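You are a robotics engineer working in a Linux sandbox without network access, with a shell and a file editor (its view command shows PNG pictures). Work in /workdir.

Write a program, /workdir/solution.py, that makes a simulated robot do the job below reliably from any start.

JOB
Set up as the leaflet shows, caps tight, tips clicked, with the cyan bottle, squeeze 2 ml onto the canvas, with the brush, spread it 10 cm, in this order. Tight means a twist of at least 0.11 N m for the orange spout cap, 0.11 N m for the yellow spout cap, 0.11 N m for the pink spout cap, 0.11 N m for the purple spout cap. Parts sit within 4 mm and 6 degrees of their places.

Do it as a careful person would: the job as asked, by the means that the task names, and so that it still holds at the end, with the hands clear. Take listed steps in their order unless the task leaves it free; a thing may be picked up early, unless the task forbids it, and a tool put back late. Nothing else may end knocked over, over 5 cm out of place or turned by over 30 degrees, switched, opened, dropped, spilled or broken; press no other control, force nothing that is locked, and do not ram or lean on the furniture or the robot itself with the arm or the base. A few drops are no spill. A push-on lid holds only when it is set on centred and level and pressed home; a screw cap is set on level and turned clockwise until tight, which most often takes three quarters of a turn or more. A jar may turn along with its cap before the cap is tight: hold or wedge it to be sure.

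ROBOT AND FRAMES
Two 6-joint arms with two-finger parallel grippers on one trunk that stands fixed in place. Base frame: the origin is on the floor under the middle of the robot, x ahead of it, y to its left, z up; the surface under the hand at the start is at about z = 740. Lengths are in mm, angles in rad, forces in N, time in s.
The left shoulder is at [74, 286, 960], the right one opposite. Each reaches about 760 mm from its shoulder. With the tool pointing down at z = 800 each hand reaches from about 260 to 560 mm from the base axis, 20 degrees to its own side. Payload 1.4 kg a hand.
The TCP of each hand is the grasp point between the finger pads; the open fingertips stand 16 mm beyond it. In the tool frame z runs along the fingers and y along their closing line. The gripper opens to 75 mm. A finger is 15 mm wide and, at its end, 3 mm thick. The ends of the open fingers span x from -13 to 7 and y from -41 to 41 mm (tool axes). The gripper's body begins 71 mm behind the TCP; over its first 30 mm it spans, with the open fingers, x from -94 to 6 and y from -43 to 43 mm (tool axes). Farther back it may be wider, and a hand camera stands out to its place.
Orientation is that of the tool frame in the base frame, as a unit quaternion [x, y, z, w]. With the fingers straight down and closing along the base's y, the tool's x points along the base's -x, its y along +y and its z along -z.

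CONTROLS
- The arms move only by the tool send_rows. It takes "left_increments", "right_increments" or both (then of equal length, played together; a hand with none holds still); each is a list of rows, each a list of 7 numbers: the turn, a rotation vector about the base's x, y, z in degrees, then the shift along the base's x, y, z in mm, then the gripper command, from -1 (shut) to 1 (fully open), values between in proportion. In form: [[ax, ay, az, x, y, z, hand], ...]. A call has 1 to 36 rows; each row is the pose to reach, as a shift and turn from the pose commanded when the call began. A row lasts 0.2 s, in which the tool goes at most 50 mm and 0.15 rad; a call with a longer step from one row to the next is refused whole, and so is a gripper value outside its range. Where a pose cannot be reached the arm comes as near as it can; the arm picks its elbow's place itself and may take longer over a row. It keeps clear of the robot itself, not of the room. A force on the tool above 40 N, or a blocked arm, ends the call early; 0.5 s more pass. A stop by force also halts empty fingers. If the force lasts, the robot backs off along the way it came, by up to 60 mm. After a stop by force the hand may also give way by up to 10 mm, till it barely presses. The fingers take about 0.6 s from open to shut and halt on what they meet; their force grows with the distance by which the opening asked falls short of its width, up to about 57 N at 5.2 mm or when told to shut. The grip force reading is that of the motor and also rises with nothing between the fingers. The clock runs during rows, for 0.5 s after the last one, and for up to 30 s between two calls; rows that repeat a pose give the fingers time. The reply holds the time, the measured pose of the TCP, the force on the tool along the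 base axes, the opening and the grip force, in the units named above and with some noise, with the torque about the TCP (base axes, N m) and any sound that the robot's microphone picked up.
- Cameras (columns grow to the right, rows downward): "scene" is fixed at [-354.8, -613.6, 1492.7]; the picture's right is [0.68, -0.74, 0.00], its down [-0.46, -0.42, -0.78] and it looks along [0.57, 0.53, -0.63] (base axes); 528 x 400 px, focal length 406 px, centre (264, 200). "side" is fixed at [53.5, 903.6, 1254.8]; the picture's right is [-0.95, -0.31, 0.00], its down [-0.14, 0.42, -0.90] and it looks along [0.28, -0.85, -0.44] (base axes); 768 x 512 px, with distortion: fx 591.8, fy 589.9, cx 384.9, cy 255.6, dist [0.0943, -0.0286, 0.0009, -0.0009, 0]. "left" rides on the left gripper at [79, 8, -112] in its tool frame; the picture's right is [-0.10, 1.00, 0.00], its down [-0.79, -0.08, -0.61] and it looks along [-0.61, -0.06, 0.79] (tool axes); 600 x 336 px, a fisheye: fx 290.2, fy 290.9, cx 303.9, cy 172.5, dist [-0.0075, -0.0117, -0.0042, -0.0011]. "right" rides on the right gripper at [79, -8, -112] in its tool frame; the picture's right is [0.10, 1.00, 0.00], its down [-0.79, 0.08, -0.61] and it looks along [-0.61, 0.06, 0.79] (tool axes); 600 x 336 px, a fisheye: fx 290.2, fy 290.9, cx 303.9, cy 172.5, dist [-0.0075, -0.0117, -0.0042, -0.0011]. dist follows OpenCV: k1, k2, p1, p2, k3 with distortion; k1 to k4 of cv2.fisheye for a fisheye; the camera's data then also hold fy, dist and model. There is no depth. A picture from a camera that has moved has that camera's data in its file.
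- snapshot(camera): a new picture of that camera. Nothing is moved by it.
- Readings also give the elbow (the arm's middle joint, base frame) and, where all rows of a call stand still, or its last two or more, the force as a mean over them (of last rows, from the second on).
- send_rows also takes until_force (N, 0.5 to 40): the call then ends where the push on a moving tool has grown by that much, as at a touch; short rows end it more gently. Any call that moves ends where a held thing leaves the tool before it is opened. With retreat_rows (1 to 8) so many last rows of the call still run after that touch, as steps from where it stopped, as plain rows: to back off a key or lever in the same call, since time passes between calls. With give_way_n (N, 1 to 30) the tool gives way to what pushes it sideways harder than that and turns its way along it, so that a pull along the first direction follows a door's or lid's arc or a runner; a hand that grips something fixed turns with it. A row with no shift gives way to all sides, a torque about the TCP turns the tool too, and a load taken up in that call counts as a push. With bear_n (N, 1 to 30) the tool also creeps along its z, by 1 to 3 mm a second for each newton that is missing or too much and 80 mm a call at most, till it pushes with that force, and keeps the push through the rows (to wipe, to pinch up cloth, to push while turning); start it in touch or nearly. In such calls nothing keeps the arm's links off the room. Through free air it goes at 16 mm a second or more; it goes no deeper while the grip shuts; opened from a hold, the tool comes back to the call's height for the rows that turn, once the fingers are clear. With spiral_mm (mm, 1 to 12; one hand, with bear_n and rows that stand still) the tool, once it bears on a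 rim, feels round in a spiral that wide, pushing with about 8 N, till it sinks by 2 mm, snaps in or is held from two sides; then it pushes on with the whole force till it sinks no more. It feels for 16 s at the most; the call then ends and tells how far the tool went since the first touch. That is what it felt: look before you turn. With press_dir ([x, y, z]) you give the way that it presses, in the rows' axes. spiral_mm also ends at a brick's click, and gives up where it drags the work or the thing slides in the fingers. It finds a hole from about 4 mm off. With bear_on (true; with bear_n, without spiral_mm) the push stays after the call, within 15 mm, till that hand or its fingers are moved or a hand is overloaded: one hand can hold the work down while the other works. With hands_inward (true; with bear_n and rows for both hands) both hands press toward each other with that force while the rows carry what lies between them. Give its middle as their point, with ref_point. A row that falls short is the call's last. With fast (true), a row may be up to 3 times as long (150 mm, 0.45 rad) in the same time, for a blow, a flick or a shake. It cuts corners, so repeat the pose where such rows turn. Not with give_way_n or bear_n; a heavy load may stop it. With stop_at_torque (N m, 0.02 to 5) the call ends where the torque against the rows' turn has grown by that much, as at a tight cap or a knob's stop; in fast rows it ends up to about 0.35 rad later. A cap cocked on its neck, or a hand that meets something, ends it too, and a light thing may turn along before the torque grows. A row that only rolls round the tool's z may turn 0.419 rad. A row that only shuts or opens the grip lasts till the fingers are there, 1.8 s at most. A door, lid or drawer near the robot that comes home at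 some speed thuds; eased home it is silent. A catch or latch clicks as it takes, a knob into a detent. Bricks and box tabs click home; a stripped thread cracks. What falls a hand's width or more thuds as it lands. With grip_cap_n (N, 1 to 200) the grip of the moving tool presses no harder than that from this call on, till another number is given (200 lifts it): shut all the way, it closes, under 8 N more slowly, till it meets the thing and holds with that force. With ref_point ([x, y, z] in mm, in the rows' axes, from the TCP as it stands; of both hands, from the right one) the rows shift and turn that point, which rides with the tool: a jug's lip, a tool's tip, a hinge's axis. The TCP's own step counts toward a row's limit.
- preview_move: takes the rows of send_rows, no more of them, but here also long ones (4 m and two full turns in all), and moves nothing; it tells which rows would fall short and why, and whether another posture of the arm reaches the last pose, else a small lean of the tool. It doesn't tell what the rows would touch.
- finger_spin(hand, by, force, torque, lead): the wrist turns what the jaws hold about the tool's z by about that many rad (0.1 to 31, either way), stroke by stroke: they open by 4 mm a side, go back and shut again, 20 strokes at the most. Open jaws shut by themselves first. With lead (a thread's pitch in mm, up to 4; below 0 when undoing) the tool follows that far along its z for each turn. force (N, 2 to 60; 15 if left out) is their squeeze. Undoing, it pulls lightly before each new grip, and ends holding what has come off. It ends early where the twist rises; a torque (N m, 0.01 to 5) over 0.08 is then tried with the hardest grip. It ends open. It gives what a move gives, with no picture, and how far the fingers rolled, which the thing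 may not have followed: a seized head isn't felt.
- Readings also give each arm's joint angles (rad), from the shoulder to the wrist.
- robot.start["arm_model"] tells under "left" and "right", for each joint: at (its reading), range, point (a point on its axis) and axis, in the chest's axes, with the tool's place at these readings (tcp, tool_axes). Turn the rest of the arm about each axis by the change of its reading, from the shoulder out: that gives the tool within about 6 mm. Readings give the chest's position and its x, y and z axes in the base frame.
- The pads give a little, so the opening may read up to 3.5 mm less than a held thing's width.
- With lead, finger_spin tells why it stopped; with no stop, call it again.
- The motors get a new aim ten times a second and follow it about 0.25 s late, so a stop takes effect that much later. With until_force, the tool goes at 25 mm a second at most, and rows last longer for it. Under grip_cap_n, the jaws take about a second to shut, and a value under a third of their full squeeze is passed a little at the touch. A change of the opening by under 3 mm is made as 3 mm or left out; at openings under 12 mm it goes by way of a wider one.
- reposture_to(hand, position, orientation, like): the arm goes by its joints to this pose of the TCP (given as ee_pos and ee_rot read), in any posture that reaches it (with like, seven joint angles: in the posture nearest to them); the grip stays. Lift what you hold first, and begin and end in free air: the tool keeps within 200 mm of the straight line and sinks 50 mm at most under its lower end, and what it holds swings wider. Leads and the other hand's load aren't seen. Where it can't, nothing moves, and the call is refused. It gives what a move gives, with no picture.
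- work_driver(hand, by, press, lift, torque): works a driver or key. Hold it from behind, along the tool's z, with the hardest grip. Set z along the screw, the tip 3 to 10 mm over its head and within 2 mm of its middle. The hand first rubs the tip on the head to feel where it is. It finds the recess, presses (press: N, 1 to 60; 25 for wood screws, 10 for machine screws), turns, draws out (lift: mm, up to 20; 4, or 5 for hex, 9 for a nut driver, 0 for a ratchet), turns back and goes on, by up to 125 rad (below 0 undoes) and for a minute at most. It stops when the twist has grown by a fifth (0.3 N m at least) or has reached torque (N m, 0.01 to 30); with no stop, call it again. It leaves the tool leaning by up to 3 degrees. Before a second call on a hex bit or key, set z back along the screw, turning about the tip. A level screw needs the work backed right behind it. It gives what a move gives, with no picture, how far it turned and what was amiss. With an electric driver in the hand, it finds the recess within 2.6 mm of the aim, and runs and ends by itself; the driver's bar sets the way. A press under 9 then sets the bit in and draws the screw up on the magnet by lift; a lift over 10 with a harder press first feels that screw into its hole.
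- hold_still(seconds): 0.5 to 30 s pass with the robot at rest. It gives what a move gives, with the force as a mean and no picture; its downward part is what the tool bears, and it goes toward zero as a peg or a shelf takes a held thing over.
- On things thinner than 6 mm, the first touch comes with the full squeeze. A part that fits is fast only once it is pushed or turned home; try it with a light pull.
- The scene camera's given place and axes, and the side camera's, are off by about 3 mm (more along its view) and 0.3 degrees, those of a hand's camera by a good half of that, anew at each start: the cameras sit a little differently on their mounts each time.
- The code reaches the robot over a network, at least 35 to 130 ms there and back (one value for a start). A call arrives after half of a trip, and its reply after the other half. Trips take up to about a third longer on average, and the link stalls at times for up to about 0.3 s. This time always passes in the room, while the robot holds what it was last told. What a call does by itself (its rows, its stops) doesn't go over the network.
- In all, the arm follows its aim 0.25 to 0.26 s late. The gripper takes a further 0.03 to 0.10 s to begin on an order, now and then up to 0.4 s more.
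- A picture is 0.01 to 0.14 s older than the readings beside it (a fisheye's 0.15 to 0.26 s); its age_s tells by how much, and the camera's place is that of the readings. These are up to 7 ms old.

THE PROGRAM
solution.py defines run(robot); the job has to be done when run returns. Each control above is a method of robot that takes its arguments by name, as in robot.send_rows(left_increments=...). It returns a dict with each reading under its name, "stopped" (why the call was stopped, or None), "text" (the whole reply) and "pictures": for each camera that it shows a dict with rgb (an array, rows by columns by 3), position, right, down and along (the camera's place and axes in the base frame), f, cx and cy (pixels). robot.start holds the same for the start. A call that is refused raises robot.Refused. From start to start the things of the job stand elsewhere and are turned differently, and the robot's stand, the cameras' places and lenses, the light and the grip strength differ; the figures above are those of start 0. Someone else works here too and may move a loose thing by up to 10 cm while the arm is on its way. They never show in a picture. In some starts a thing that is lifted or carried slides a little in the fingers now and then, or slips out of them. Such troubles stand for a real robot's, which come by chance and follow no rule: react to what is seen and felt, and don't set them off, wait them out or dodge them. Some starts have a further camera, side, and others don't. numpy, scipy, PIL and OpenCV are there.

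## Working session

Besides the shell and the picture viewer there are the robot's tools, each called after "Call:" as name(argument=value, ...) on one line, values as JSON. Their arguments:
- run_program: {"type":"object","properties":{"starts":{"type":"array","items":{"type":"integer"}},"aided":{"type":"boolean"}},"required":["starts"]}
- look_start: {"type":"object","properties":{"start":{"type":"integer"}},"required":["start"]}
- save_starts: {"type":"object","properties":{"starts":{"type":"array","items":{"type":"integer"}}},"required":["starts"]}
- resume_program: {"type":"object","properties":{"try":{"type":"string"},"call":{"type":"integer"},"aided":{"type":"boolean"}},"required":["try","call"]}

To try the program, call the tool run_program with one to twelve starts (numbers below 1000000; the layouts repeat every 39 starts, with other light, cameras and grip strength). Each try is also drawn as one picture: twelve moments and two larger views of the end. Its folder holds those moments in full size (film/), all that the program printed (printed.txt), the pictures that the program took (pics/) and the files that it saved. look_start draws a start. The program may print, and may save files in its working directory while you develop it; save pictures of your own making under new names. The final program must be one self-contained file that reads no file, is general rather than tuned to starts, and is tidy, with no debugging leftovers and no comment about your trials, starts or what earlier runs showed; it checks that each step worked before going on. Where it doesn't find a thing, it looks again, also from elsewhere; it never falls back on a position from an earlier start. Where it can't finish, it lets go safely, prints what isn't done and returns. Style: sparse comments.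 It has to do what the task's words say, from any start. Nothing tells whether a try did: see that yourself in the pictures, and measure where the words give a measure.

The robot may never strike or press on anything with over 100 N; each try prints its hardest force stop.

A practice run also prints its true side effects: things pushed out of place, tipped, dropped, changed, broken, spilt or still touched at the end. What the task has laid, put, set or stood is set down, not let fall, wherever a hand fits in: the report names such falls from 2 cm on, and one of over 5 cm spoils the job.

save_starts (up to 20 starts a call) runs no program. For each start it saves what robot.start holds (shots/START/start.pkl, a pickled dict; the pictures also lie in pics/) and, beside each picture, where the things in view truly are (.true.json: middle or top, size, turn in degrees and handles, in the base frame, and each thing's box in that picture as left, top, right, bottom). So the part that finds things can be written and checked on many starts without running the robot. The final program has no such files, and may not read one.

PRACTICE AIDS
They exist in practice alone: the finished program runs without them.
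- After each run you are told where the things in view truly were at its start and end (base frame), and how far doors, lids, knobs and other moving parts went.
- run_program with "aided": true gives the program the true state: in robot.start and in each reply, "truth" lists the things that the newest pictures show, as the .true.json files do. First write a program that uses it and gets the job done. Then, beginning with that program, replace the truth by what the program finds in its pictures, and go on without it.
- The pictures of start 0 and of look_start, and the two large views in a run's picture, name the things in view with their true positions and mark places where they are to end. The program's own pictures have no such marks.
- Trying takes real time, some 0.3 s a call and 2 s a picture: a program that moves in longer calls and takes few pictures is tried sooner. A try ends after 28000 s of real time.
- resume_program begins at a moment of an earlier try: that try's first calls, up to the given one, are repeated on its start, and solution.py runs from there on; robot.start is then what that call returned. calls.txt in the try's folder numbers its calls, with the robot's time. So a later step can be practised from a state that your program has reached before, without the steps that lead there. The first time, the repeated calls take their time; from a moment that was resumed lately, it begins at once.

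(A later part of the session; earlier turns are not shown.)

```bash
cd /workdir/w; wc -l src/*; cat src/a_base.py
```

```text
  250 src/a_base.py
  253 src/b_view.py
  274 src/c_things.py
  166 src/d_arm.py
  354 src/e_world.py
  258 src/f_hands.py
  192 src/g_job.py
  131 src/h_paint.py
 1878 total
"""Sets up the pour kit as its leaflet shows, squeezes cyan paint onto the canvas and brushes it out.

Lengths are in mm and angles in rad; poses are 4 x 4 matrices in the robot's base frame.
"""
import cv2
import numpy as np
from scipy import ndimage
from scipy.linalg import block_diag
from scipy.spatial import ConvexHull
from scipy.spatial.distance import cdist
from scipy.spatial.transform import Rotation

cv2.setNumThreads(1)
DEG = np.pi / 180

# The kit. Places on the tray are given from the middle of its four frames, x toward the rack.
TABLE = 740.0
MAT = TABLE + 13.7
RACK_TOP = MAT + 23.6
FRAMES = [(42.0, -105.0), (42.0, 105.0), (-42.0, -105.0), (-42.0, 105.0)]
HOLES = [(129.8, y) for y in (136.0, 68.0, 0.0, -68.0, -136.0)]
COLOURS = ["orange", "yellow", "pink", "purple"]


class Failed(Exception):
    """A step did not work; the message says how."""


# ---------------------------------------------------------------- geometry

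def shift(x, y=0.0, z=0.0):
    x, y, z = np.broadcast_arrays(x, y, z)
    pose = np.tile(np.eye(4), x.shape + (1, 1))
    pose[..., 0, 3], pose[..., 1, 3], pose[..., 2, 3] = x, y, z
    return pose


def turn(axis, angle):
    i, j = {"x": (1, 2), "y": (2, 0), "z": (0, 1)}[axis]
    pose = np.tile(np.eye(4), np.shape(angle) + (1, 1))
    pose[..., i, i] = pose[..., j, j] = np.cos(angle)
    pose[..., j, i], pose[..., i, j] = np.sin(angle), -np.sin(angle)
    return pose


def rigid(position, rotation):
    pose = shift(*np.moveaxis(np.asarray(position, float) + 0 * rotation[..., 0], -1, 0))
    pose[..., :3, :3] = rotation
    return pose


def inverse(pose):
    back = np.swapaxes(pose[..., :3, :3], -1, -2)
    return rigid(-(back @ pose[..., :3, 3:])[..., 0], back)


def apply(pose, points):
    return np.atleast_2d(points) @ np.swapaxes(pose[..., :3, :3], -1, -2) + pose[..., None, :3, 3]


def nudged(pose, step):
    """Shifts a pose by step[:3] and turns it about its own origin by step[3:], both in the outer axes."""
    step = np.asarray(step, float)
    spin = Rotation.from_rotvec(step[..., 3:].reshape(-1, 3)).as_matrix().reshape(step.shape[:-1] + (3, 3))
    return rigid(pose[..., :3, 3] + step[..., :3], spin @ pose[..., :3, :3])


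def difference(a, b):
    """The step that takes pose b to pose a."""
    spin = a[..., :3, :3] @ np.swapaxes(b[..., :3, :3], -1, -2)
    vector = Rotation.from_matrix(spin.reshape(-1, 3, 3)).as_rotvec().reshape(spin.shape[:-1])
    return np.concatenate([a[..., :3, 3] - b[..., :3, 3], vector], -1)


def lever(offset):
    """Takes a step of a body at one point to its step at another, that far off."""
    matrix = np.eye(6)
    matrix[:3, 3:] = np.cross(offset, np.eye(3))
    return matrix


def swung(pose, pivot, spin):
    """Turns a pose about a point by a rotation vector."""
    centre = shift(*np.moveaxis(np.asarray(pivot, float), -1, 0))
    return nudged(centre, np.concatenate([0 * spin, spin], -1)) @ inverse(centre) @ pose


def norm(vector):
    return np.linalg.norm(vector, axis=-1)


def wrap(angle, period=2 * np.pi):
    return (angle + period / 2) % period - period / 2


def heading(pose):
    return np.arctan2(pose[..., 1, 0], pose[..., 0, 0])


def lean(pose):
    return np.arccos(np.clip(pose[..., 2, 2], -1, 1))


def spread(shifts, turns):
    """A covariance for a pose step."""
    return np.diag(np.r_[np.broadcast_to(shifts, 3), np.broadcast_to(turns, 3) * DEG] ** 2)


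def grid(*axes):
    return np.stack([a.ravel() for a in np.meshgrid(*axes, indexing="ij")], -1).astype(float)


def hand_pose(position, azimuth, tilt):
    """The fingers close level and point toward the azimuth, tilted up from straight down."""
    position = np.moveaxis(np.asarray(position, float), -1, 0)
    return shift(*position) @ turn("z", azimuth) @ turn("y", np.pi - np.asarray(tilt))


# ---------------------------------------------------------------- the arms' geometry and its errors

JOINT_LOW = np.array([-1.4, -1.45, 0.5, -1.5, -1.48, -2.02])
JOINT_HIGH = np.array([1.4, 1.98, 2.98, 1.5, 1.48, 2.02])
FLANGE = turn("y", np.pi / 2) @ shift(44.0, 0.0, 166.3)
UPPER_ARM, FOREARM, FOREARM_BEND = 264.0, np.hypot(245.0, 60.0), np.arctan2(60.0, 245.0)
FEET = {"left": shift(60.0, 300.0, 960.0), "right": shift(60.0, -300.0, 960.0)}
MOUNTS = {"left": rigid((78.8, 7.8, -111.9), Rotation.from_quat((-0.21724, -0.23975, 0.70098, 0.63558)).as_matrix()),
          "right": rigid((78.8, -7.8, -113.6), Rotation.from_quat((-0.23938, -0.21736, 0.6357, 0.70095)).as_matrix())}


def links(q):
    """Frames of shoulder, elbow, wrist pitch, wrist yaw and tool, from the arm's foot."""
    shoulder = turn("z", q[..., 0]) @ shift(20.0)
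    elbow = shoulder @ turn("y", q[..., 1]) @ shift(0.0, 0.0, UPPER_ARM)
    pitch = elbow @ turn("y", q[..., 2] - np.pi / 2) @ shift(245.0, 0.0, 60.0)
    yaw = pitch @ turn("y", q[..., 3]) @ shift(74.0)
    return shoulder, elbow, pitch, yaw, yaw @ turn("z", q[..., 4]) @ turn("x", q[..., 5]) @ FLANGE


def solve_joints(pose):
    """Joint angles for a tool pose given from the arm's foot; an arm that is too short comes out stretched."""
    wrist = pose @ inverse(FLANGE)
    x, y, z = np.moveaxis(wrist[..., :3, 3], -1, 0)
    azimuth = np.arctan2(y, x)
    m = turn("z", -azimuth) @ wrist
    pitch = np.arctan2(-m[..., 2, 0], m[..., 0, 0])
    out, up = np.hypot(x, y) - 20.0 - 74.0 * np.cos(pitch), z + 74.0 * np.sin(pitch)
    bend = np.arccos(np.clip((out ** 2 + up ** 2 - UPPER_ARM ** 2 - FOREARM ** 2) / (2 * UPPER_ARM * FOREARM), -1, 1))
    shoulder = np.arctan2(out, up) - np.arctan2(FOREARM * np.sin(bend), UPPER_ARM + FOREARM * np.cos(bend))
    elbow = bend + FOREARM_BEND
    return np.stack([azimuth, shoulder, elbow, wrap(pitch + np.pi / 2 - shoulder - elbow),
                     np.arcsin(np.clip(m[..., 1, 0], -1, 1)), np.arctan2(-m[..., 1, 2], m[..., 1, 1])], -1)


def joint_room(q):
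    """How far the joints are from their stops; a nearly straight elbow counts by the tilt of the hand it allows."""
    stretch = (511.6 - 516.0 * np.cos((q[..., 2] - FOREARM_BEND) / 2)) / 240
    return np.minimum(np.minimum(q - JOINT_LOW, JOINT_HIGH - q).min(-1), stretch)


def gravity_load(q):
    """Rough torque of the arm's own weight on each joint, in N m."""
    shoulder, elbow, pitch, yaw, tool = links(q)
    at = [frame[..., :3, 3] for frame in (shoulder, elbow, pitch, yaw)]
    hand = (tool @ shift(-39.0, 0.0, -86.0))[..., :3, 3]
    masses = [(1.4, (at[0] + at[1]) / 2), (1.0, (at[1] + at[2]) / 2), (0.9, at[3]), (0.7, hand)]
    axes = [shoulder[..., :3, 1]] * 3 + [yaw[..., :3, 2], tool[..., :3, 2]]
    load = [np.zeros(q.shape[:-1])]
    for k, axis in enumerate(axes):
        j = min(k, 3)
        moment = sum(mass * (place - at[j]) for mass, place in masses[j:])
        load.append(9.81e-3 * (moment[..., 0] * axis[..., 1] - moment[..., 1] * axis[..., 0]))
    return np.stack(load, -1)


class Calibration:
    """A Kalman filter for where the hands and the tray truly are, fed by pictures of the tray.

    Each arm has its joints' offsets, sag under load and play, a shift of its foot and a step of its camera.
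    The tray's place and heading come last.
    """
    GUESS = np.r_[np.zeros(6), np.array([0, 0.05, 0.05, 0.3, 0.2, 0.1, 0.09, 0, 0, 0, 0, 0.05]) * DEG, np.zeros(9)]
    DOUBT = np.r_[np.array([1.5, 1.5, 2, 2.5, 2, 3, 0.001, 0.05, 0.08, 0.2, 0.2, 0.2]) * DEG, np.full(6, 0.04 * DEG),
                  np.full(3, 8.0), np.full(3, 1.2), np.full(3, 0.15 * DEG)]
    JITTER = np.array([0.07, 0.05, 0.06, 0.1, 0.1, 0.12]) * DEG
    SCALE = np.r_[DOUBT, DOUBT, 70.0, 90.0, 3 * DEG]

    def __init__(self):
        self.x = np.r_[self.GUESS, self.GUESS, 450.0, 50.0, 0.0]
        self.covariance = np.diag(self.SCALE ** 2)

    def part(self, side, x=None):
        x = self.x if x is None else x
        return x[..., :27] if side == "left" else x[..., 27:54]

    def tray(self, x=None):
        x = self.x if x is None else x
        return shift(x[..., -3], x[..., -2]) @ turn("z", x[..., -1])

    def mount(self, side, x=None):
        return nudged(MOUNTS[side], self.part(side, x)[..., 21:])

    def foot(self, side, x=None):
        return shift(*np.moveaxis(self.part(side, x)[..., 18:21], -1, 0)) @ FEET[side]

    def joint_error(self, side, q, drift, x=None):
        part = self.part(side, x)
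        return part[..., :6] + part[..., 6:12] * gravity_load(q) - part[..., 12:18] * drift

    def tool(self, side, q, drift=0.0, trim=0.0, x=None):
        return self.foot(side, x) @ links(q + self.joint_error(side, q, drift, x) + trim)[-1]

    def motors(self, side, pose, drift=0.0, trim=0.0):
        true = solve_joints(inverse(self.foot(side)) @ pose)
        return true - self.joint_error(side, true - self.part(side)[:6], drift) - trim

    def camera(self, side, q, drift, x):
        """The camera's pose against the tray at x, its derivatives by the state, and its jitter."""
        x = x + np.vstack([np.zeros(len(x)), np.diag(self.SCALE * 1e-4)])
        poses = self.tray() @ inverse(self.tray(x)) @ self.tool(side, q, drift, x=x) @ self.mount(side, x)
        slope = (difference(poses[1:], poses[0]) / (self.SCALE[:, None] * 1e-4)).T
        joints = self.part(side, slope)[:, :6]
        return poses[0], slope, joints @ np.diag(self.JITTER ** 2) @ joints.T + spread(0.3, 0.04)

    def expect(self, side, q, drift):
        pose, slope, jitter = self.camera(side, q, drift, self.x)
        return pose, slope @ self.covariance @ slope.T + jitter

    def loosen_tray(self, slide, twist):
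        self.covariance[-3:, -3:] += np.diag([slide, slide, twist * DEG]) ** 2

    def learn(self, side, q, drift, pose, information, pull):
        """Takes in a sighting: a cost with gradient `pull` and curvature `information` at a camera pose.

        Gives the camera's pose against the updated tray.
        """
        x = self.x
        for _ in range(3):
            expected, slope, jitter = self.camera(side, q, drift, x)
            soften = np.linalg.inv(np.eye(6) + information @ (slope @ self.covariance @ slope.T + jitter))
            gain = self.covariance @ slope.T @ soften
            x = self.x - gain @ (information @ (difference(expected, pose) + slope @ (self.x - x)) + pull)
        covariance = self.covariance - gain @ information @ slope @ self.covariance
        pose = self.tray(x) @ inverse(self.tray()) @ pose
        self.x, self.covariance = x, (covariance + covariance.T) / 2
        return pose

    def trim(self, side, q, drift, pose):
        """The joints' passing error that explains a measured camera pose."""
        expected, slope, jitter = self.camera(side, q, drift, self.x)
        return self.JITTER ** 2 * (self.part(side, slope)[:, :6].T @ np.linalg.solve(jitter, difference(pose, expected)))
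```

```bash
cd /workdir/w; cat src/d_arm.py; cat build.py; cat y3.py; cat devhooks.py
```

```text
# ---------------------------------------------------------------- moving an arm

STIFFNESS = np.array([80.0, 80.0, 80.0, 10.0, 10.0, 10.0])
FRICTION = np.array([4.5, 11.0, -11.0, 9.0, -5.0, 4.5]) * 1e-3
FINGER_BALLS = np.array([(3.5, 1.5, 14.5, 2), (-4, 1.5, 12.5, 2), (2.5, 2.5, 3, 3), (-12, 2.5, 1, 3), (1.5, 4, -11, 5),
                         (-10, 4, -11, 5), (-22, 3, -12, 5), (-2, 8, -28, 10), (-28, 5, -28, 9), (-7, 13, -50, 16),
                         (-35, 10, -52, 16), (-7, 13, -64, 16), (-55, 10, -64, 18)], float)
HAND_BALLS = np.vstack([np.c_[grid((-12, -44, -76), (-26, 0, 26), [-86]), np.full(9, 23)],
                        [(-44, 0, -115, 36), (-44, 0, -150, 38), (8, 0, -113, 13), (32, 0, -113, 12), (56, 0, -113, 12)]])


class Slipped(Failed):
    """The thing has left the fingers."""


def ramp(length, stride):
    """Shares of a way for successive rows, easing in and out."""
    count = max(int(np.ceil(length / stride)), 1)
    speeds = np.r_[0.5, np.ones(count - 1), 0.5] if count < 3 else np.r_[0.35, 0.7, np.ones(count - 2), 0.65, 0.3]
    return np.cumsum(speeds) / speeds.sum()


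class Arm:
    """One arm. Its joints are springs with friction, so a force is made by aiming them past their goals."""

    def __init__(self, robot, calibration, side):
        self.robot, self.calibration, self.side = robot, calibration, side
        self.read(robot.start)
        self.goal, self.aim, self.opening = self.q, self.q, self.gap
        self.drift, self.trim, self.bias, self.bare_bias = np.zeros((4, 6))
        self.force = np.zeros(3)
        self.held, self.held_gap, self.heard = None, 0.0, ""

    def read(self, reply):
        pose = rigid(reply[self.side + "_ee_pos"], Rotation.from_quat(reply[self.side + "_ee_rot"]).as_matrix())
        self.q = solve_joints(inverse(FEET[self.side]) @ pose)
        self.gap, self.squeeze = reply[self.side + "_finger_gap"], reply[self.side + "_grip_force"]

    @property
    def pose(self):
        return self.calibration.tool(self.side, self.q, self.drift, self.trim)

    @property
    def target(self):
        return self.calibration.tool(self.side, self.goal, self.drift, self.trim)

    def motors(self, poses):
        return self.calibration.motors(self.side, poses, self.drift, self.trim)

    def fingers(self):
        """The fingers as a thing that hides others; they are as dark as a hollow."""
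        fingers = Thing("fingers", "fingers", pieces=[Piece(hull, "hollow") for hull in finger_hulls(self.gap)])
        fingers.put(self.pose)
        return fingers

    def balls(self, q, gap, load=True):
        """Centres and radii of balls that cover the fingers, the hand, what it holds, and the arm."""
        frames = links(q + self.calibration.joint_error(self.side, q, 0.0) + self.trim)
        shoulder, elbow, pitch, yaw, tool = (self.calibration.foot(self.side) @ frame for frame in frames)
        finger = FINGER_BALLS + (0, gap / 2, 0, 0)
        hand = np.vstack([np.stack([finger, finger * (1, -1, 1, 1)], 1).reshape(-1, 4), HAND_BALLS,
                          np.r_[self.calibration.mount(self.side)[:3, 3], 18]])
        if load and self.held is not None:
            filling = self.held.balls()
            hand = np.vstack([hand, np.c_[apply(self.held.local, filling[:, :3]), filling[:, 3]]])
        centres = [apply(tool, hand[:, :3]), apply(yaw, [(0, 0, 0), (0, 0, 35)]),
                   apply(pitch, [(0, 0, 0)]), apply(elbow @ turn("y", q[..., 2] - np.pi / 2), grid((0, 60, 120, 180), [0], [50])),
                   apply(shoulder @ turn("y", q[..., 1]), grid([0], [0], (140, 200, 264)))]
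        return np.concatenate(centres, -2), np.r_[hand[:, 3], np.full(10, 45.0)]

    def windup(self, q, force):
        """How far the aims must lead the joints for the tool to exert a force."""
        places = links(q[..., None, :] + np.vstack([np.zeros(6), np.eye(6) * 1e-5]))[-1][..., :3, 3]
        return ((places[..., 1:, :] - places[..., :1, :]) * force[..., None, :]).sum(-1) / 1e-2 / STIFFNESS

    def play(self, path, opening=None, force=None, rest=0, shake=0.0, **options):
        """Goes through joint angles, one set a row; tells whether it got through.

        Opening and force may be given for each row; a single force is built up evenly on the way.
        """
        path, force = np.array(path), self.force if force is None else np.asarray(force, float)
        if joint_room(path).min() < min(joint_room(self.goal), 0) - 0.01:
            raise Failed("a place is out of reach")
        forces = force if force.ndim > 1 else np.linspace(self.force, force, len(path) + 1)[1:]
        openings = np.broadcast_to(self.opening if opening is None else opening, len(path))
        rows = np.c_[path + self.windup(path, forces) + self.bias + shake, openings]
        for q in path:
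            self.drift, self.goal = np.clip(self.drift + (q - self.goal) / 0.0016, -1, 1), q
        self.force = forces[-1]
        return self.send(np.vstack([rows] + [rows[-1]] * rest), **options)

    def send(self, wanted, **options):
        """Sends rows of joint aims and opening, split where a step is too long."""
        rows, last = [], self.aim
        for aim, opening in zip(np.clip(wanted[:, :6], JOINT_LOW - 0.03, JOINT_HIGH + 0.03), wanted[:, 6]):
            step = difference(*links(np.array([aim, last]))[-1])
            count = 1 + int(max(norm(step[:3]) / 47, norm(step[3:]) / 0.14))
            rows += [np.r_[between, opening] for between in np.linspace(last, aim, count + 1)[1:]]
            last = aim
        self.heard = ""
        through = all(self.call(part, **options) for part in np.array_split(np.array(rows), 1 + (len(rows) - 1) // 36))
        if not through:
            # A stop resets the robot's aim; the arm shows the new one once it is shaken to rest.
            self.goal, self.aim, self.force = self.q, self.q + self.bias, np.zeros(3)
            shake = np.outer(np.r_[np.linspace(2.3, 0.5, 8) * (-1) ** np.arange(8), 0], FRICTION)
            self.call(np.c_[self.aim + shake, np.full(len(shake), 0 if self.held else self.gap + 4)])
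            self.goal, self.aim = self.q, self.q + self.bias
        if self.held and self.gap < 0.6 * self.held_gap:
            raise Slipped(f"the {self.held.name} slipped from the fingers")
        return through

    def call(self, rows, **options):
        steps = difference(links(rows[:, :6])[-1], links(self.aim)[-1])
        increments = np.c_[steps[:, 3:] / DEG, steps[:, :3], np.clip(rows[:, 6] / 37.5 - 1, -1, 1)]
        reply = self.robot.send_rows(**{self.side + "_increments": increments.tolist()}, **options)
        self.read(reply)
        self.aim, self.opening = rows[-1, :6], rows[-1, 6]
        self.heard += " ".join(line for line in reply["text"].splitlines() if line.startswith("heard"))
        DEV.sent(self, reply, options)  # dev
        return not reply["stopped"]

    def follow(self, corners, stride=36.0, **options):
        """Goes straight in joint space from corner to corner."""
        corners = np.vstack([self.goal, corners])
        length = np.r_[0, np.cumsum(joint_way(corners[:-1], corners[1:]) + 1e-6)]
        at = ramp(length[-1], stride) * length[-1]
        return self.play(np.stack([np.interp(at, length, c) for c in corners.T], 1), **options)

    def glide(self, pose, stride=12.0, **options):
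        """Goes straight to a pose."""
        step = difference(pose, self.target)
        shares = ramp(max(norm(step[:3]), 250 * norm(step[3:])), stride)
        return self.play(self.motors(nudged(self.target, shares[:, None] * step)), **options)

    def wiggle(self, path, amplitudes):
        """Goes along a path with a shake that takes the friction out of the joints."""
        shake = np.outer(np.r_[amplitudes * (-1) ** np.arange(len(path)), 0], FRICTION)
        through = self.play(np.vstack([path, path[-1]]), shake=shake)
        self.drift = np.zeros(6)
        return through

    def settle(self, pose):
        """Comes to rest at a near pose, and learns from the miss."""
        self.drift = np.zeros(6)
        want = self.motors(pose)
        lead = int(joint_way(self.goal, want) / 10)
        path = np.vstack([np.linspace(self.goal, want, lead + 2)[1:], np.tile(want, (10, 1))])
        if self.wiggle(path, np.r_[np.zeros(lead), np.linspace(2.3, 0.5, 11)]):
            miss = difference(pose, self.pose)
            DEV.note("settle", miss * (1, 1, 1, 1000, 1000, 1000))  # dev
            if norm(miss[:3]) < 20:
                self.bias = self.bias + np.interp(norm(miss[:2]), (0.8, 2.5), (0.3, 0.8)) * (want - self.q)

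    def take(self, thing, local):
        thing.carrier, thing.local = self, local
        self.held, self.held_gap, self.bare_bias = thing, self.gap, self.bias

    def grip(self, opening, squeeze=None):
        return self.send(np.r_[self.aim, opening][None], **({} if squeeze is None else {"grip_cap_n": squeeze}))


def joint_way(a, b):
    """About how far the hand goes between two sets of joint angles."""
    return norm((a - b) * (450, 400, 350, 330, 330, 300))
import sys,glob,re
src=''.join(open(f).read() for f in sorted(glob.glob('/workdir/w/src/*.py')))
if len(sys.argv)>1 and sys.argv[1]=='final':
    src=''.join(l for l in src.splitlines(True) if not l.rstrip().endswith('# dev'))
else:
    src+=open('/workdir/w/devhooks.py').read()+''.join('\n\n'+open(f).read() for f in sys.argv[1:])
compile(src,'solution.py','exec')
open('/workdir/solution.py','w').write(src); print(len(src.splitlines()),'lines')
def blob_test(w):
    cyan, arm = w.cyan, w.arms[1]
    w.locate(cyan, 2.0)
    places = apply(w.tray.pose, grid(np.arange(-170, 200, 10), np.arange(-450, -60, 10), [TABLE]))
    free = np.min([o.distance(places + (0, 0, h)) for o in w.solids() + w.room for h in (8, 50)], 0)
    score = np.minimum(free, 60) - 0.08 * norm(places[:, :2] - (400, -200))
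    chosen = []
    while len(chosen) < 12:
        chosen.append(places[score.argmax()]); score[norm(places - chosen[-1]) < 52] = -1e9
    _, arm, hold, pose, _ = w.plan_squeeze(chosen[0] + (0, 0, 20))
    w.pick(arm, cyan, hold)
    home = Site(None, cyan.former, keyed=True)
    for cap in (8, 2, 7, 2, 10, 2, 10, 4, 2):
        arm.grip(0, cap); DEV.note("CAP", cap, arm.squeeze)
        arm.send(np.tile(np.r_[arm.aim, 0], (4, 1)), grip_cap_n=cap); DEV.note("CAP after", cap, arm.squeeze)
    done = 0
    for place in chosen:
        azimuth, dip, spin = grid(np.arange(0, 360, 15), (30, 40, 50, 60), np.arange(0, 360, 15)).T * DEG
        poses = shift(*place + (0, 0, 40)) @ turn("z", azimuth) @ turn("y", np.pi / 2 + dip) @ turn("z", spin) @ NOZZLE
        tools = poses @ inverse(cyan.local)
        cost = w.rate_way(arm, tools[None], 45, (cyan,), True) + 8 * (np.pi / 2 - dip) ** 2
        if not np.isfinite(cost.min()): continue
        try:
            w.travel(arm, arm.motors(tools[cost.argmin()]))
            if not w.watch(arm, place, (), False): continue
            cells = w.dose(arm, shift(*place), (35, 35), np.zeros(3))
        except Failed as e:
            DEV.note("TROUBLE", e); continue
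        DEV.note("BLOB", place, len(cells) * CELL ** 2); done += 1
        DEV.draw(w, w.look(arm), "own", [cyan])
        if done >= 5: break
    w.set_down(arm, home)
    w.travel(arm, PARKED["right"])
    blob = Thing("blob", "tip", "teal"); blob.put(shift(*chosen[0]))
    DEV.draw(w, w.look_at(arm, blob, TABLE + 160), "blob", [blob])


def run(robot):
    w = Painter(Counting(robot)); w.survey(); DEV.save(w, "survey")
    n = start_number()
    if n == 15:
        blob_test(w)
    elif n in (1, 23):
        w.place_risers(); DEV.save(w, "risers")
        w.place_canvas(); DEV.save(w, "canvas")
        w.squeeze_paint(); DEV.save(w, "paint")
        w.spread_paint()
    else:
        k = {27: 0, 5: 0, 6: 2}[n]
        w.place_bottle(k); DEV.save(w, "bottle")
        w.fit_cap(k); DEV.save(w, "cap")
        w.fit_tip(k); DEV.save(w, "tip")
        w.place_cup()
    for arm in w.arms:
        w.travel(arm, PARKED[arm.side])
    DEV.save(w, "end")


import pickle, time, os
from PIL import Image, ImageDraw
np.set_printoptions(precision=2, suppress=True, linewidth=200)


class Dev:
    def __init__(self):
        self.log, self.n, self.calls, self.t, self.sends = None, 0, 0, 0, []
        self.quiet = False
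    def note(self, *a):
        if self.log is None:
            self.log = open("log.txt", "w")
        print(f"[{self.calls} t{self.t:.0f} c{time.process_time():.0f}]", *[f"{x:.2f}" if isinstance(x, (float, np.floating)) else x for x in a], file=self.log, flush=True)
    def sent(self, arm, reply, options):
        self.t = reply["t"]
        s = arm.side
        self.note("  sent", s[0], "lag", ((arm.aim - arm.q) * 1000).round(), "miss", difference(arm.target, arm.pose)[:3].round(1), "gap", arm.gap, "gf", reply[s + "_grip_force"],
                  "F", reply.get(s + "_mean force", reply[s + "_ft_force"]), "T", reply[s + "_wrist_torque"], options or "", reply["stopped"] or "")
        extra = [l for l in reply["text"].split("\n") if not l.startswith(("t:", "left_", "right_", "chest ", "left joints", "right joints")) and l.strip()]
        if extra and extra != [reply["stopped"]]:
            self.note("  TEXT", extra)
    def viewed(self, world, view):
        self.n += 1
        view.n, self.world = self.n, world
        self.note("view", self.n, view.arm.side, "placed" if view.placed else "-", "tray", world.calibration.x[-3:] * (1, 1, 57.3))
    def draw(self, world, view, tag="", things=None, scale=1.5):
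        im = Image.fromarray(view.rgb).resize((int(view.rgb.shape[1] * scale), int(view.rgb.shape[0] * scale)), Image.BICUBIC)
        d = ImageDraw.Draw(im)
        for t in things or world.things:
            if t.local is None or norm(t.pose[:3, 3] - view.eye) > 700: continue
            for paint, pts, n, dep in outline(view, t, t.pose, world.standing() if things else ()):
                for x, y in (view.project(apply(t.pose, pts)) + 0.5) * scale - 0.5: d.point((x, y), fill=(255, 0, 0) if t.lost else (0, 255, 0))
        P = apply(world.tray.pose, TRAY_POINTS)
        for x, y in (view.project(P)[view.sees(P)] + 0.5) * scale - 0.5: d.point((x, y), fill=(255, 255, 0))
        im = im.rotate(180) if view.fisheye else im
        ImageDraw.Draw(im).text((5, 20), f"{view.n} {tag}", fill=(255, 255, 0))
        os.makedirs("v", exist_ok=True); im.save(f"v/{view.n:03d}.jpg", quality=88)
    def surveyed(self, world, views):
        for v in views: self.draw(world, v, "survey")
        for t in world.things: self.note(t.name, None if t.lost else (t.pose[:3, 3], heading(t.pose) / DEG))
        for side in FEET: self.note(side, world.calibration.part(side)[:18] / DEG, world.calibration.part(side)[18:24], world.calibration.part(side)[24:] / DEG)
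    def save(self, world, name):
        pickle.dump(dict(state=freeze(world), calls=self.calls, n=self.n), open(f"state_{name}.pkl", "wb"))
        self.note("SAVED", name, "call", self.calls)


def freeze(obj):
    import io
    class P(pickle.Pickler):
        def persistent_id(self, o):
            if isinstance(o, Counting): return "robot"
            if isinstance(o, type) and globals().get(o.__name__) is o and o.__module__ == __name__: return "class " + o.__name__
    b = io.BytesIO(); P(b).dump(obj); return b.getvalue()


def thaw(path, robot=None):
    import io
    D = pickle.load(open(path, "rb"))
    class U(pickle.Unpickler):
        def persistent_load(self, pid): return robot if pid == "robot" else globals()[pid[6:]]
    DEV.calls, DEV.n = D["calls"], D["n"]
    return U(io.BytesIO(D["state"])).load()


class Counting:
    """Counts the calls and keeps the replies for a replay."""
    def __init__(self, robot):
        self.robot, self.start, self.Refused = robot, robot.start, robot.Refused
        self.file = open("replies.pkl", "wb")
        self.keep(robot.start, "start", {})
    def keep(self, reply, name, kw):
        slim = dict(reply)
        if name != "start":
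            slim["pictures"] = {c: dict(p, rgb=cv2.imencode(".png", p["rgb"])[1]) for c, p in (reply.get("pictures") or {}).items()}
        pickle.dump((name, kw, slim), self.file); self.file.flush()
    def __getattr__(self, name):
        if name.startswith("__"): raise AttributeError(name)
        def call(**kw):
            reply = getattr(self.robot, name)(**kw)
            DEV.calls += 1
            self.keep(reply, name, kw)
            return reply
        return call


DEV = Dev()
D6 = (1, 1, 1, 57.3, 57.3, 57.3)


def dev_truth(world, *things, camera=None):
    if "truth" not in world.robot.start: return
    T = world.robot.snapshot(camera=camera or "scene").get("truth") or []
    if isinstance(T, dict): T = T.get("things", T)
    for t in T:
        if any(x.name.split()[0] in t["name"] for x in things):
            DEV.note("   TRUTH", t["name"], t["centre"], t.get("yaw"), t.get("tilt"))
DEV.truth = dev_truth
def start_number():
    return int(os.getcwd().rsplit("start", 1)[1].split("_")[0])


def dev_both(world, arm, tag, things=None):
    things = things or [arm.held]
    for a in (world.other(arm), arm):
        p = world.robot.snapshot(camera=a.side)["pictures"][a.side]
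        DEV.n += 1
        im = Image.fromarray(np.asarray(p["rgb"])[..., :3]).resize((900, 504), Image.BICUBIC).rotate(180)
        ImageDraw.Draw(im).text((5, 20), f"{DEV.n} {tag}", fill=(255, 255, 0)); os.makedirs("v", exist_ok=True); im.save(f"v/{DEV.n:03d}.jpg", quality=90)
DEV.both = dev_both
def dev_patch(view, pixels, patch):
    im = view.sample(np.ascontiguousarray(view.rgb), pixels).copy()
    marked = im.copy(); marked[patch & ~ndimage.binary_erosion(patch)] = (255, 255, 0)
    os.makedirs("v", exist_ok=True)
    Image.fromarray(np.vstack([marked[::-1, ::-1]])).save(f"v/p{view.n:03d}.png"); DEV.draw(DEV.world, view, "paint", [DEV.world.cyan])
DEV.patch = dev_patch
def dev_torque(world, arm, tool, start, end):
    if np.pi - lean(tool(start)) > 0.3: return
    for press in (0, 8, 16, 24):
        arm.grip(0, 200)
        angles, loads = np.r_[start, start, start, np.linspace(start, end, 9)], press * np.r_[0.3, 0.7, np.ones(10)]
        arm.play(arm.motors(tool(angles, -loads / 6)), 0, np.outer(loads, (0, 0, -1)))
        DEV.note("TORQUE", press, (arm.aim - arm.q - arm.bias - arm.windup(arm.goal, arm.force)) * STIFFNESS)
        DEV.truth(world, world.caps[0])
        arm.play(arm.motors(tool(np.full(4, end))), 0, np.zeros(3))
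        arm.play(arm.motors(tool(np.r_[end, np.linspace(end, start, 8)])), 45)
DEV.torque = dev_torque
```

```bash
cd /workdir/w; cat src/b_view.py
```

```text
# ---------------------------------------------------------------- pictures

# Hue, its tolerance, and the least vividness.
PAINTS = {"orange": (21, 12, 0.43), "yellow": (49, 12, 0.43), "pink": (331, 22, 0.21), "purple": (268, 20, 0.28),
          "sky": (213, 9, 0.29), "teal": (213, 19, 0.17), "marble": (300, 0, 0)}
PROBES = np.vstack([np.zeros(6), np.diag([0.01] * 3 + [1e-4] * 3)])


def finger_hulls(gap):
    """Convex pieces of the fingers and of their rail, in the tool frame."""
    tip = [(5.5, 0, 16.5), (5.5, 3, 16.5), (-6, 0, 14), (-6, 3, 14)]
    knee = [(5.5, 0, -11), (5.5, 7.5, -11), (-26, 0, -11), (-26, 5, -11)]
    root = [(5.5, 0, -69), (5.5, 26, -48), (5.5, 26, -69), (-48, 0, -46), (-60, 0, -69), (-60, 26, -69)]
    pieces = [(np.array(piece, float) + (0, gap / 2, 0)) * (1, side, 1)
              for piece in (tip + knee, knee + root) for side in (1, -1)]
    return pieces + [grid((-40, 6), (-44, 44), (-59, -100))]


class View:
    """One picture with its lens, its pose and a mask of the pixels that show the room."""

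    def __init__(self, picture, pose=None, doubt=None):
        self.rgb = np.asarray(picture["rgb"])[..., :3]
        self.focal = np.array([picture["f"], picture.get("fy") or picture["f"]], float)
        self.centre = np.array([picture["cx"], picture["cy"]], float)
        self.fisheye = picture.get("model") == "fisheye"
        self.dist = np.zeros(5) if picture.get("dist") is None else np.asarray(picture["dist"], float)
        self.pose = self.stated_pose(picture) if pose is None else pose
        self.doubt = spread(4.0, 0.4) if doubt is None else doubt
        self.clear = np.ones(self.rgb.shape[:2], np.uint8)
        if self.fisheye:
            self.clear = cv2.circle(self.clear * 0, tuple(map(int, self.centre)), int(1.03 * self.focal[0]), 1, -1)
        self.white = np.percentile(self.rgb[self.clear > 0], 75, axis=0).astype(np.float32) + 1
        self.cache = {}

    @staticmethod
    def stated_pose(picture):
        axes = np.array([picture["right"], picture["down"], picture["along"]], float).T
        return rigid(picture["position"], Rotation.from_matrix(axes).as_matrix())

    @property
    def eye(self):
        return self.pose[:3, 3]

    def project(self, points, pose=None):
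        x, y, z = np.moveaxis(apply(inverse(self.pose if pose is None else pose), points), -1, 0)
        k = self.dist
        if self.fisheye:
            radius = np.hypot(x, y) + 1e-9
            angle = np.arctan2(radius, z)
            a2 = np.minimum(angle, 1.2) ** 2
            scale = angle * (1 + a2 * (k[0] + a2 * (k[1] + a2 * (k[2] + a2 * k[3])))) / radius
            u, v = x * scale, y * scale
        else:
            u, v = x / np.maximum(z, 1.0), y / np.maximum(z, 1.0)
            r2 = np.minimum(u * u + v * v, 1.5)
            scale = 1 + r2 * (k[0] + r2 * (k[1] + r2 * k[4]))
            u, v = (u * scale + 2 * k[2] * u * v + k[3] * (r2 + 2 * u * u),
                    v * scale + 2 * k[3] * u * v + k[2] * (r2 + 2 * v * v))
        return np.stack([u, v], -1) * self.focal + self.centre

    def on_level(self, pixels, z):
        """Where the pixels' rays meet the level z."""
        flat = (np.asarray(pixels, float) - self.centre) / self.focal
        seen = norm(flat)[..., None] + 1e-9
        true, k = seen, self.dist
        for _ in range(6):
            t2 = np.minimum(true, 1.2) ** 2
            true = seen / (1 + t2 * (k[0] + t2 * (k[1] + t2 * (k[2] + t2 * k[3] if self.fisheye else k[4]))))
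        angle = true if self.fisheye else np.arctan(true)
        rays = np.concatenate([flat / seen * np.sin(angle), np.cos(angle)], -1) @ self.pose[:3, :3].T
        reach = (z - self.eye[2]) / np.minimum(rays[..., 2:], -1e-3)
        return self.eye + rays * reach

    @staticmethod
    def sample(image, pixels, smooth=True):
        flat = np.clip(pixels, -9e3, 9e3).astype(np.float32).reshape(-1, pixels.shape[-2], 2)
        values = cv2.remap(image, flat[..., 0], flat[..., 1], cv2.INTER_LINEAR if smooth else cv2.INTER_NEAREST)
        return values.reshape(pixels.shape[:-1] + image.shape[2:])

    def sees(self, points):
        return self.sample(self.clear, self.project(points), False) > 0

    def silhouette(self, hulls, grow=0, pose=None):
        mask = np.zeros_like(self.clear)
        for hull in hulls:
            pixels = np.clip(self.project(hull, pose), -2e3, 2e3)
            cv2.fillConvexPoly(mask, cv2.convexHull(np.round(pixels * 8).astype(np.int32)), 1, shift=3)
        return cv2.dilate(mask, np.ones((2 * grow + 1,) * 2, np.uint8)) if grow else mask

    def balance(self, points):
        """Takes the white balance from points on the bare table; tells whether enough of them were in view."""
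        colours = self.sample(self.rgb, self.project(points), False)[self.sees(points)].astype(float)
        colours = colours[(colours.min(1) > 60) & (np.ptp(colours, axis=1) < 0.4 * colours.max(1)) & (colours[:, 0] > 0.95 * colours[:, 2])]
        if len(colours) < 40:
            return False
        unclipped = colours[colours.max(1) < 248]
        logs = np.log(unclipped if len(unclipped) > 15 else colours)
        self.white = (np.exp(np.median(logs - logs[:, 1:2], 0)) * np.median(colours[:, 1])).astype(np.float32)
        self.cache = {}
        return True

    def layer(self, name):
        """Derived images: 'colour' (the table is 1), 'light', 'blue', 'hue', 'vivid', or where a paint shows."""
        if name not in self.cache:
            if name == "colour":
                value = cv2.GaussianBlur(self.rgb.astype(np.float32), (0, 0), 0.6) / self.white
            elif name == "light":
                value = self.layer("colour").mean(2)
            elif name == "blue":
                colour = self.layer("colour") + 0.06
                value = np.log(colour[..., 2] / colour[..., 0])
            elif name == "hue":
                value = cv2.cvtColor(self.layer("colour"), cv2.COLOR_RGB2HSV)[..., 0]
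            elif name == "vivid":
                colour = self.layer("colour")
                value = np.ptp(colour, axis=2) / (colour.max(2) + 0.08)
            elif name == "marble":
                value = cv2.GaussianBlur(self.tint(name), (0, 0), 1.0) / (self.layer("light") + 0.3)
                value = cv2.morphologyEx(np.clip((value - 0.01) / 0.025, 0, 1), cv2.MORPH_CLOSE, np.ones((7, 7), np.uint8))
            elif name == "hollow":
                light = self.layer("light") + 0.05
                shade = np.log(cv2.morphologyEx(light, cv2.MORPH_CLOSE, np.ones((81, 81), np.uint8)) / light)
                value = np.clip(shade / 0.7, 0, 1) * np.clip((0.2 - self.layer("vivid")) / 0.08, 0, 1)
            else:
                hue, width, vivid = PAINTS[name]
                near = np.clip((width - np.abs(wrap(self.layer("hue") - hue, 360))) / 6 + 0.5, 0, 1)
                value = near * np.clip((self.layer("vivid") - vivid) / 0.12 + 0.5, 0, 1)
            self.cache[name] = value.astype(np.float32)
        return self.cache[name]

    def tint(self, paint):
        """A linear measure of a paint, whose edges stay in place under blur."""
        if paint == "hollow":
            return -0.5 * self.layer("light")
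        weights = np.cos((PAINTS[paint][0] - np.array([0, 120, 240])) * DEG) / 1.5
        return self.layer("colour") @ weights.astype(np.float32)

    def profiles(self, image, pixels, normals, reach):
        """Samples across edges at every half pixel; also tells which samples are clear."""
        steps = np.arange(-reach, reach + 0.1, 0.5)
        line = pixels[:, None] + steps[:, None] * normals[:, None]
        return steps, self.sample(image, line), self.sample(self.clear, line, False) > 0


def peaks(score, steps):
    """The place and height of each row's maximum, and whether it is a true peak."""
    rows = np.arange(len(score))
    best = score[:, 1:-1].argmax(1) + 1
    a, b, c = score[rows, best - 1], score[rows, best], score[rows, best + 1]
    place = steps[best] + np.clip(0.25 * (a - c) / np.minimum(a - 2 * b + c, -1e-9), -0.5, 0.5)
    return place, b, (b >= a) & (b >= c)


def robust(residual, scale):
    return 1 / (1 + (residual / scale) ** 2)


# ---------------------------------------------------------------- the tray as a landmark

def tray_lines():
    """Points on the tray's lines, the way across each line, and its kind: frame, mat's edge, hole, rack's back."""
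    rows = []
    for x, y in FRAMES:
        for side, along in grid((1, -1), np.linspace(-16, 16, 5)):
            rows += [(x + side * 25.2, y + along, MAT + 2.6, 1, 0, 0), (x + along, y + side * 25.2, MAT + 2.6, 0, 1, 0)]
    rows += [(-77.25, y, MAT, 1, 0, 1) for y in np.linspace(-150, 150, 24)]
    rows += [(x, side * 165.7, MAT, 0, -side, 1) for x, side in grid(np.linspace(-65, 70, 12), (1, -1))]
    for x, y in HOLES:
        for angle in np.arange(20) * np.pi / 10:
            c, s = np.cos(angle), np.sin(angle)
            rows.append((x + 23.1 * c, y + 23.1 * s, RACK_TOP, c, s, 2))
    rows += [(167.3, y, RACK_TOP, 1, 0, 3) for y in np.linspace(-160, 160, 24)]
    rows += [(x, side * 175.55, RACK_TOP, 0, side, 3) for x, side in grid(np.linspace(103, 158, 6), (1, -1))]
    rows = np.array(rows)
    return rows[:, :3], np.c_[rows[:, 3:5], np.zeros(len(rows))], rows[:, 5].astype(int)


TRAY_POINTS, TRAY_ACROSS, TRAY_KINDS = tray_lines()
BARE_TABLE = np.vstack([grid(np.arange(-150, 280, 15), np.arange(-600, -200, 15), [TABLE]),
                        grid(np.arange(-170, 0, 15), np.arange(190, 480, 15), [TABLE]),
                        grid(np.arange(-180, -100, 15), np.arange(-200, 190, 15), [TABLE])])


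def tray_match(view, tray, cameras, hidden):
    """How much the picture looks like the tray from each of the camera poses."""
    if "tray" not in view.cache:
        light, blue = view.layer("light"), view.layer("blue")
        dark = cv2.morphologyEx(light, cv2.MORPH_CLOSE, np.ones((25, 25), np.uint8)) - light
        view.cache["tray"] = [cv2.GaussianBlur(image * view.clear * (1 - hidden), (0, 0), 1.5)
                              for image in (dark, np.clip(blue, -0.3, 0.25))]
    dark, blue = view.cache["tray"]
    terms = [(dark, TRAY_POINTS[TRAY_KINDS == 0][::3], 3.0), (dark, np.c_[HOLES, np.full(5, RACK_TOP)], 0.7),
             (blue, grid(np.linspace(-68, 68, 5), np.linspace(-155, 155, 9), [MAT]), 1.5),
             (blue, grid((101, 160), np.linspace(-165, 165, 14), [RACK_TOP]), -1.0)]
    return sum(weight * view.sample(image, view.project(apply(tray, points), cameras)).mean(-1)
               for image, points, weight in terms)


def search(score, covariance, count=800, rounds=8):
    """Cross-entropy search for the step with the best score."""
    rng = np.random.default_rng(0)
    mean, scale = np.zeros(len(covariance)), covariance * 2.0
    precision = np.linalg.inv(covariance)
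    for _ in range(rounds):
        steps = rng.multivariate_normal(mean, scale, count)
        value = score(steps) - 0.004 * ((steps @ precision) * steps).sum(1)
        best = steps[np.argsort(-value)[:count // 8]]
        mean, scale = best.mean(0), 0.3 * scale + 0.7 * np.cov(best.T)
    return mean


def tray_edges(view, pose, tray, reach, hidden):
    points, across = apply(tray, TRAY_POINTS), TRAY_ACROSS @ tray[:3, :3].T
    pixels = view.project(points, pose)
    along = view.project(points + np.cross(across, (0, 0, 1)), pose) - pixels
    normals = along[:, ::-1] * (1, -1) / (norm(along)[:, None] + 1e-9)
    width = (normals * (view.project(points + across, pose) - pixels)).sum(1)
    normals *= np.sign(width)[:, None]
    steps, light, clear = view.profiles(view.layer("light"), pixels, normals, reach + 3)
    blue = view.profiles(view.layer("blue"), pixels, normals, reach + 3)[1]
    ridge = np.clip(6 * np.abs(width), 3.0, 8.0).mean()
    kinds = TRAY_KINDS[:, None]
    score = np.select([kinds == 0, kinds == 2], [ndimage.gaussian_filter1d(light, ridge, order=2) * ridge ** 2,
                                                 ndimage.gaussian_filter1d(light, 1.5, order=1) * 2],
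                      ndimage.gaussian_filter1d(blue, 1.5, order=1) * 2)
    offset, height, good = peaks(score[:, 5:-5], steps[5:-5])
    offset -= np.array([0.0, 0.31, -0.22, -0.22])[TRAY_KINDS]
    visible = clear.all(1) & (np.abs(width) > 0.15)
    if hidden is not None:
        visible &= view.sample(hidden, pixels, False) == 0
    good &= visible & (height > 0.025)
    return points[good], (pixels + offset[:, None] * normals)[good], normals[good], visible.sum()


def fit_camera(view, tray, start=None, hidden=None, reaches=(5, 3, 2)):
    """Refines a view's pose on the tray's lines. Gives pose, information, pull and the share of lines that fit."""
    pose = view.pose if start is None else start
    precision = np.linalg.inv(view.doubt)
    for reach in reaches:
        points, pixels, normals, visible = tray_edges(view, pose, tray, reach, hidden)
        if visible < 30:
            return None
        for _ in range(3):
            residuals = ((view.project(points, nudged(pose, PROBES)) - pixels) * normals).sum(-1)
            residual, slope = residuals[0], (residuals[1:] - residuals[0]).T / PROBES.sum(0)
            weight = robust(residual, 0.22 * reach) / 0.7 ** 2
            information, pull = slope.T @ (slope * weight[:, None]), slope.T @ (weight * residual)
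            step = -np.linalg.solve(information + precision, pull + precision @ difference(pose, view.pose))
            pose, pull = nudged(pose, step), pull + information @ step
    return pose, information, pull, (np.abs(residual) < 0.6).sum() / visible
```

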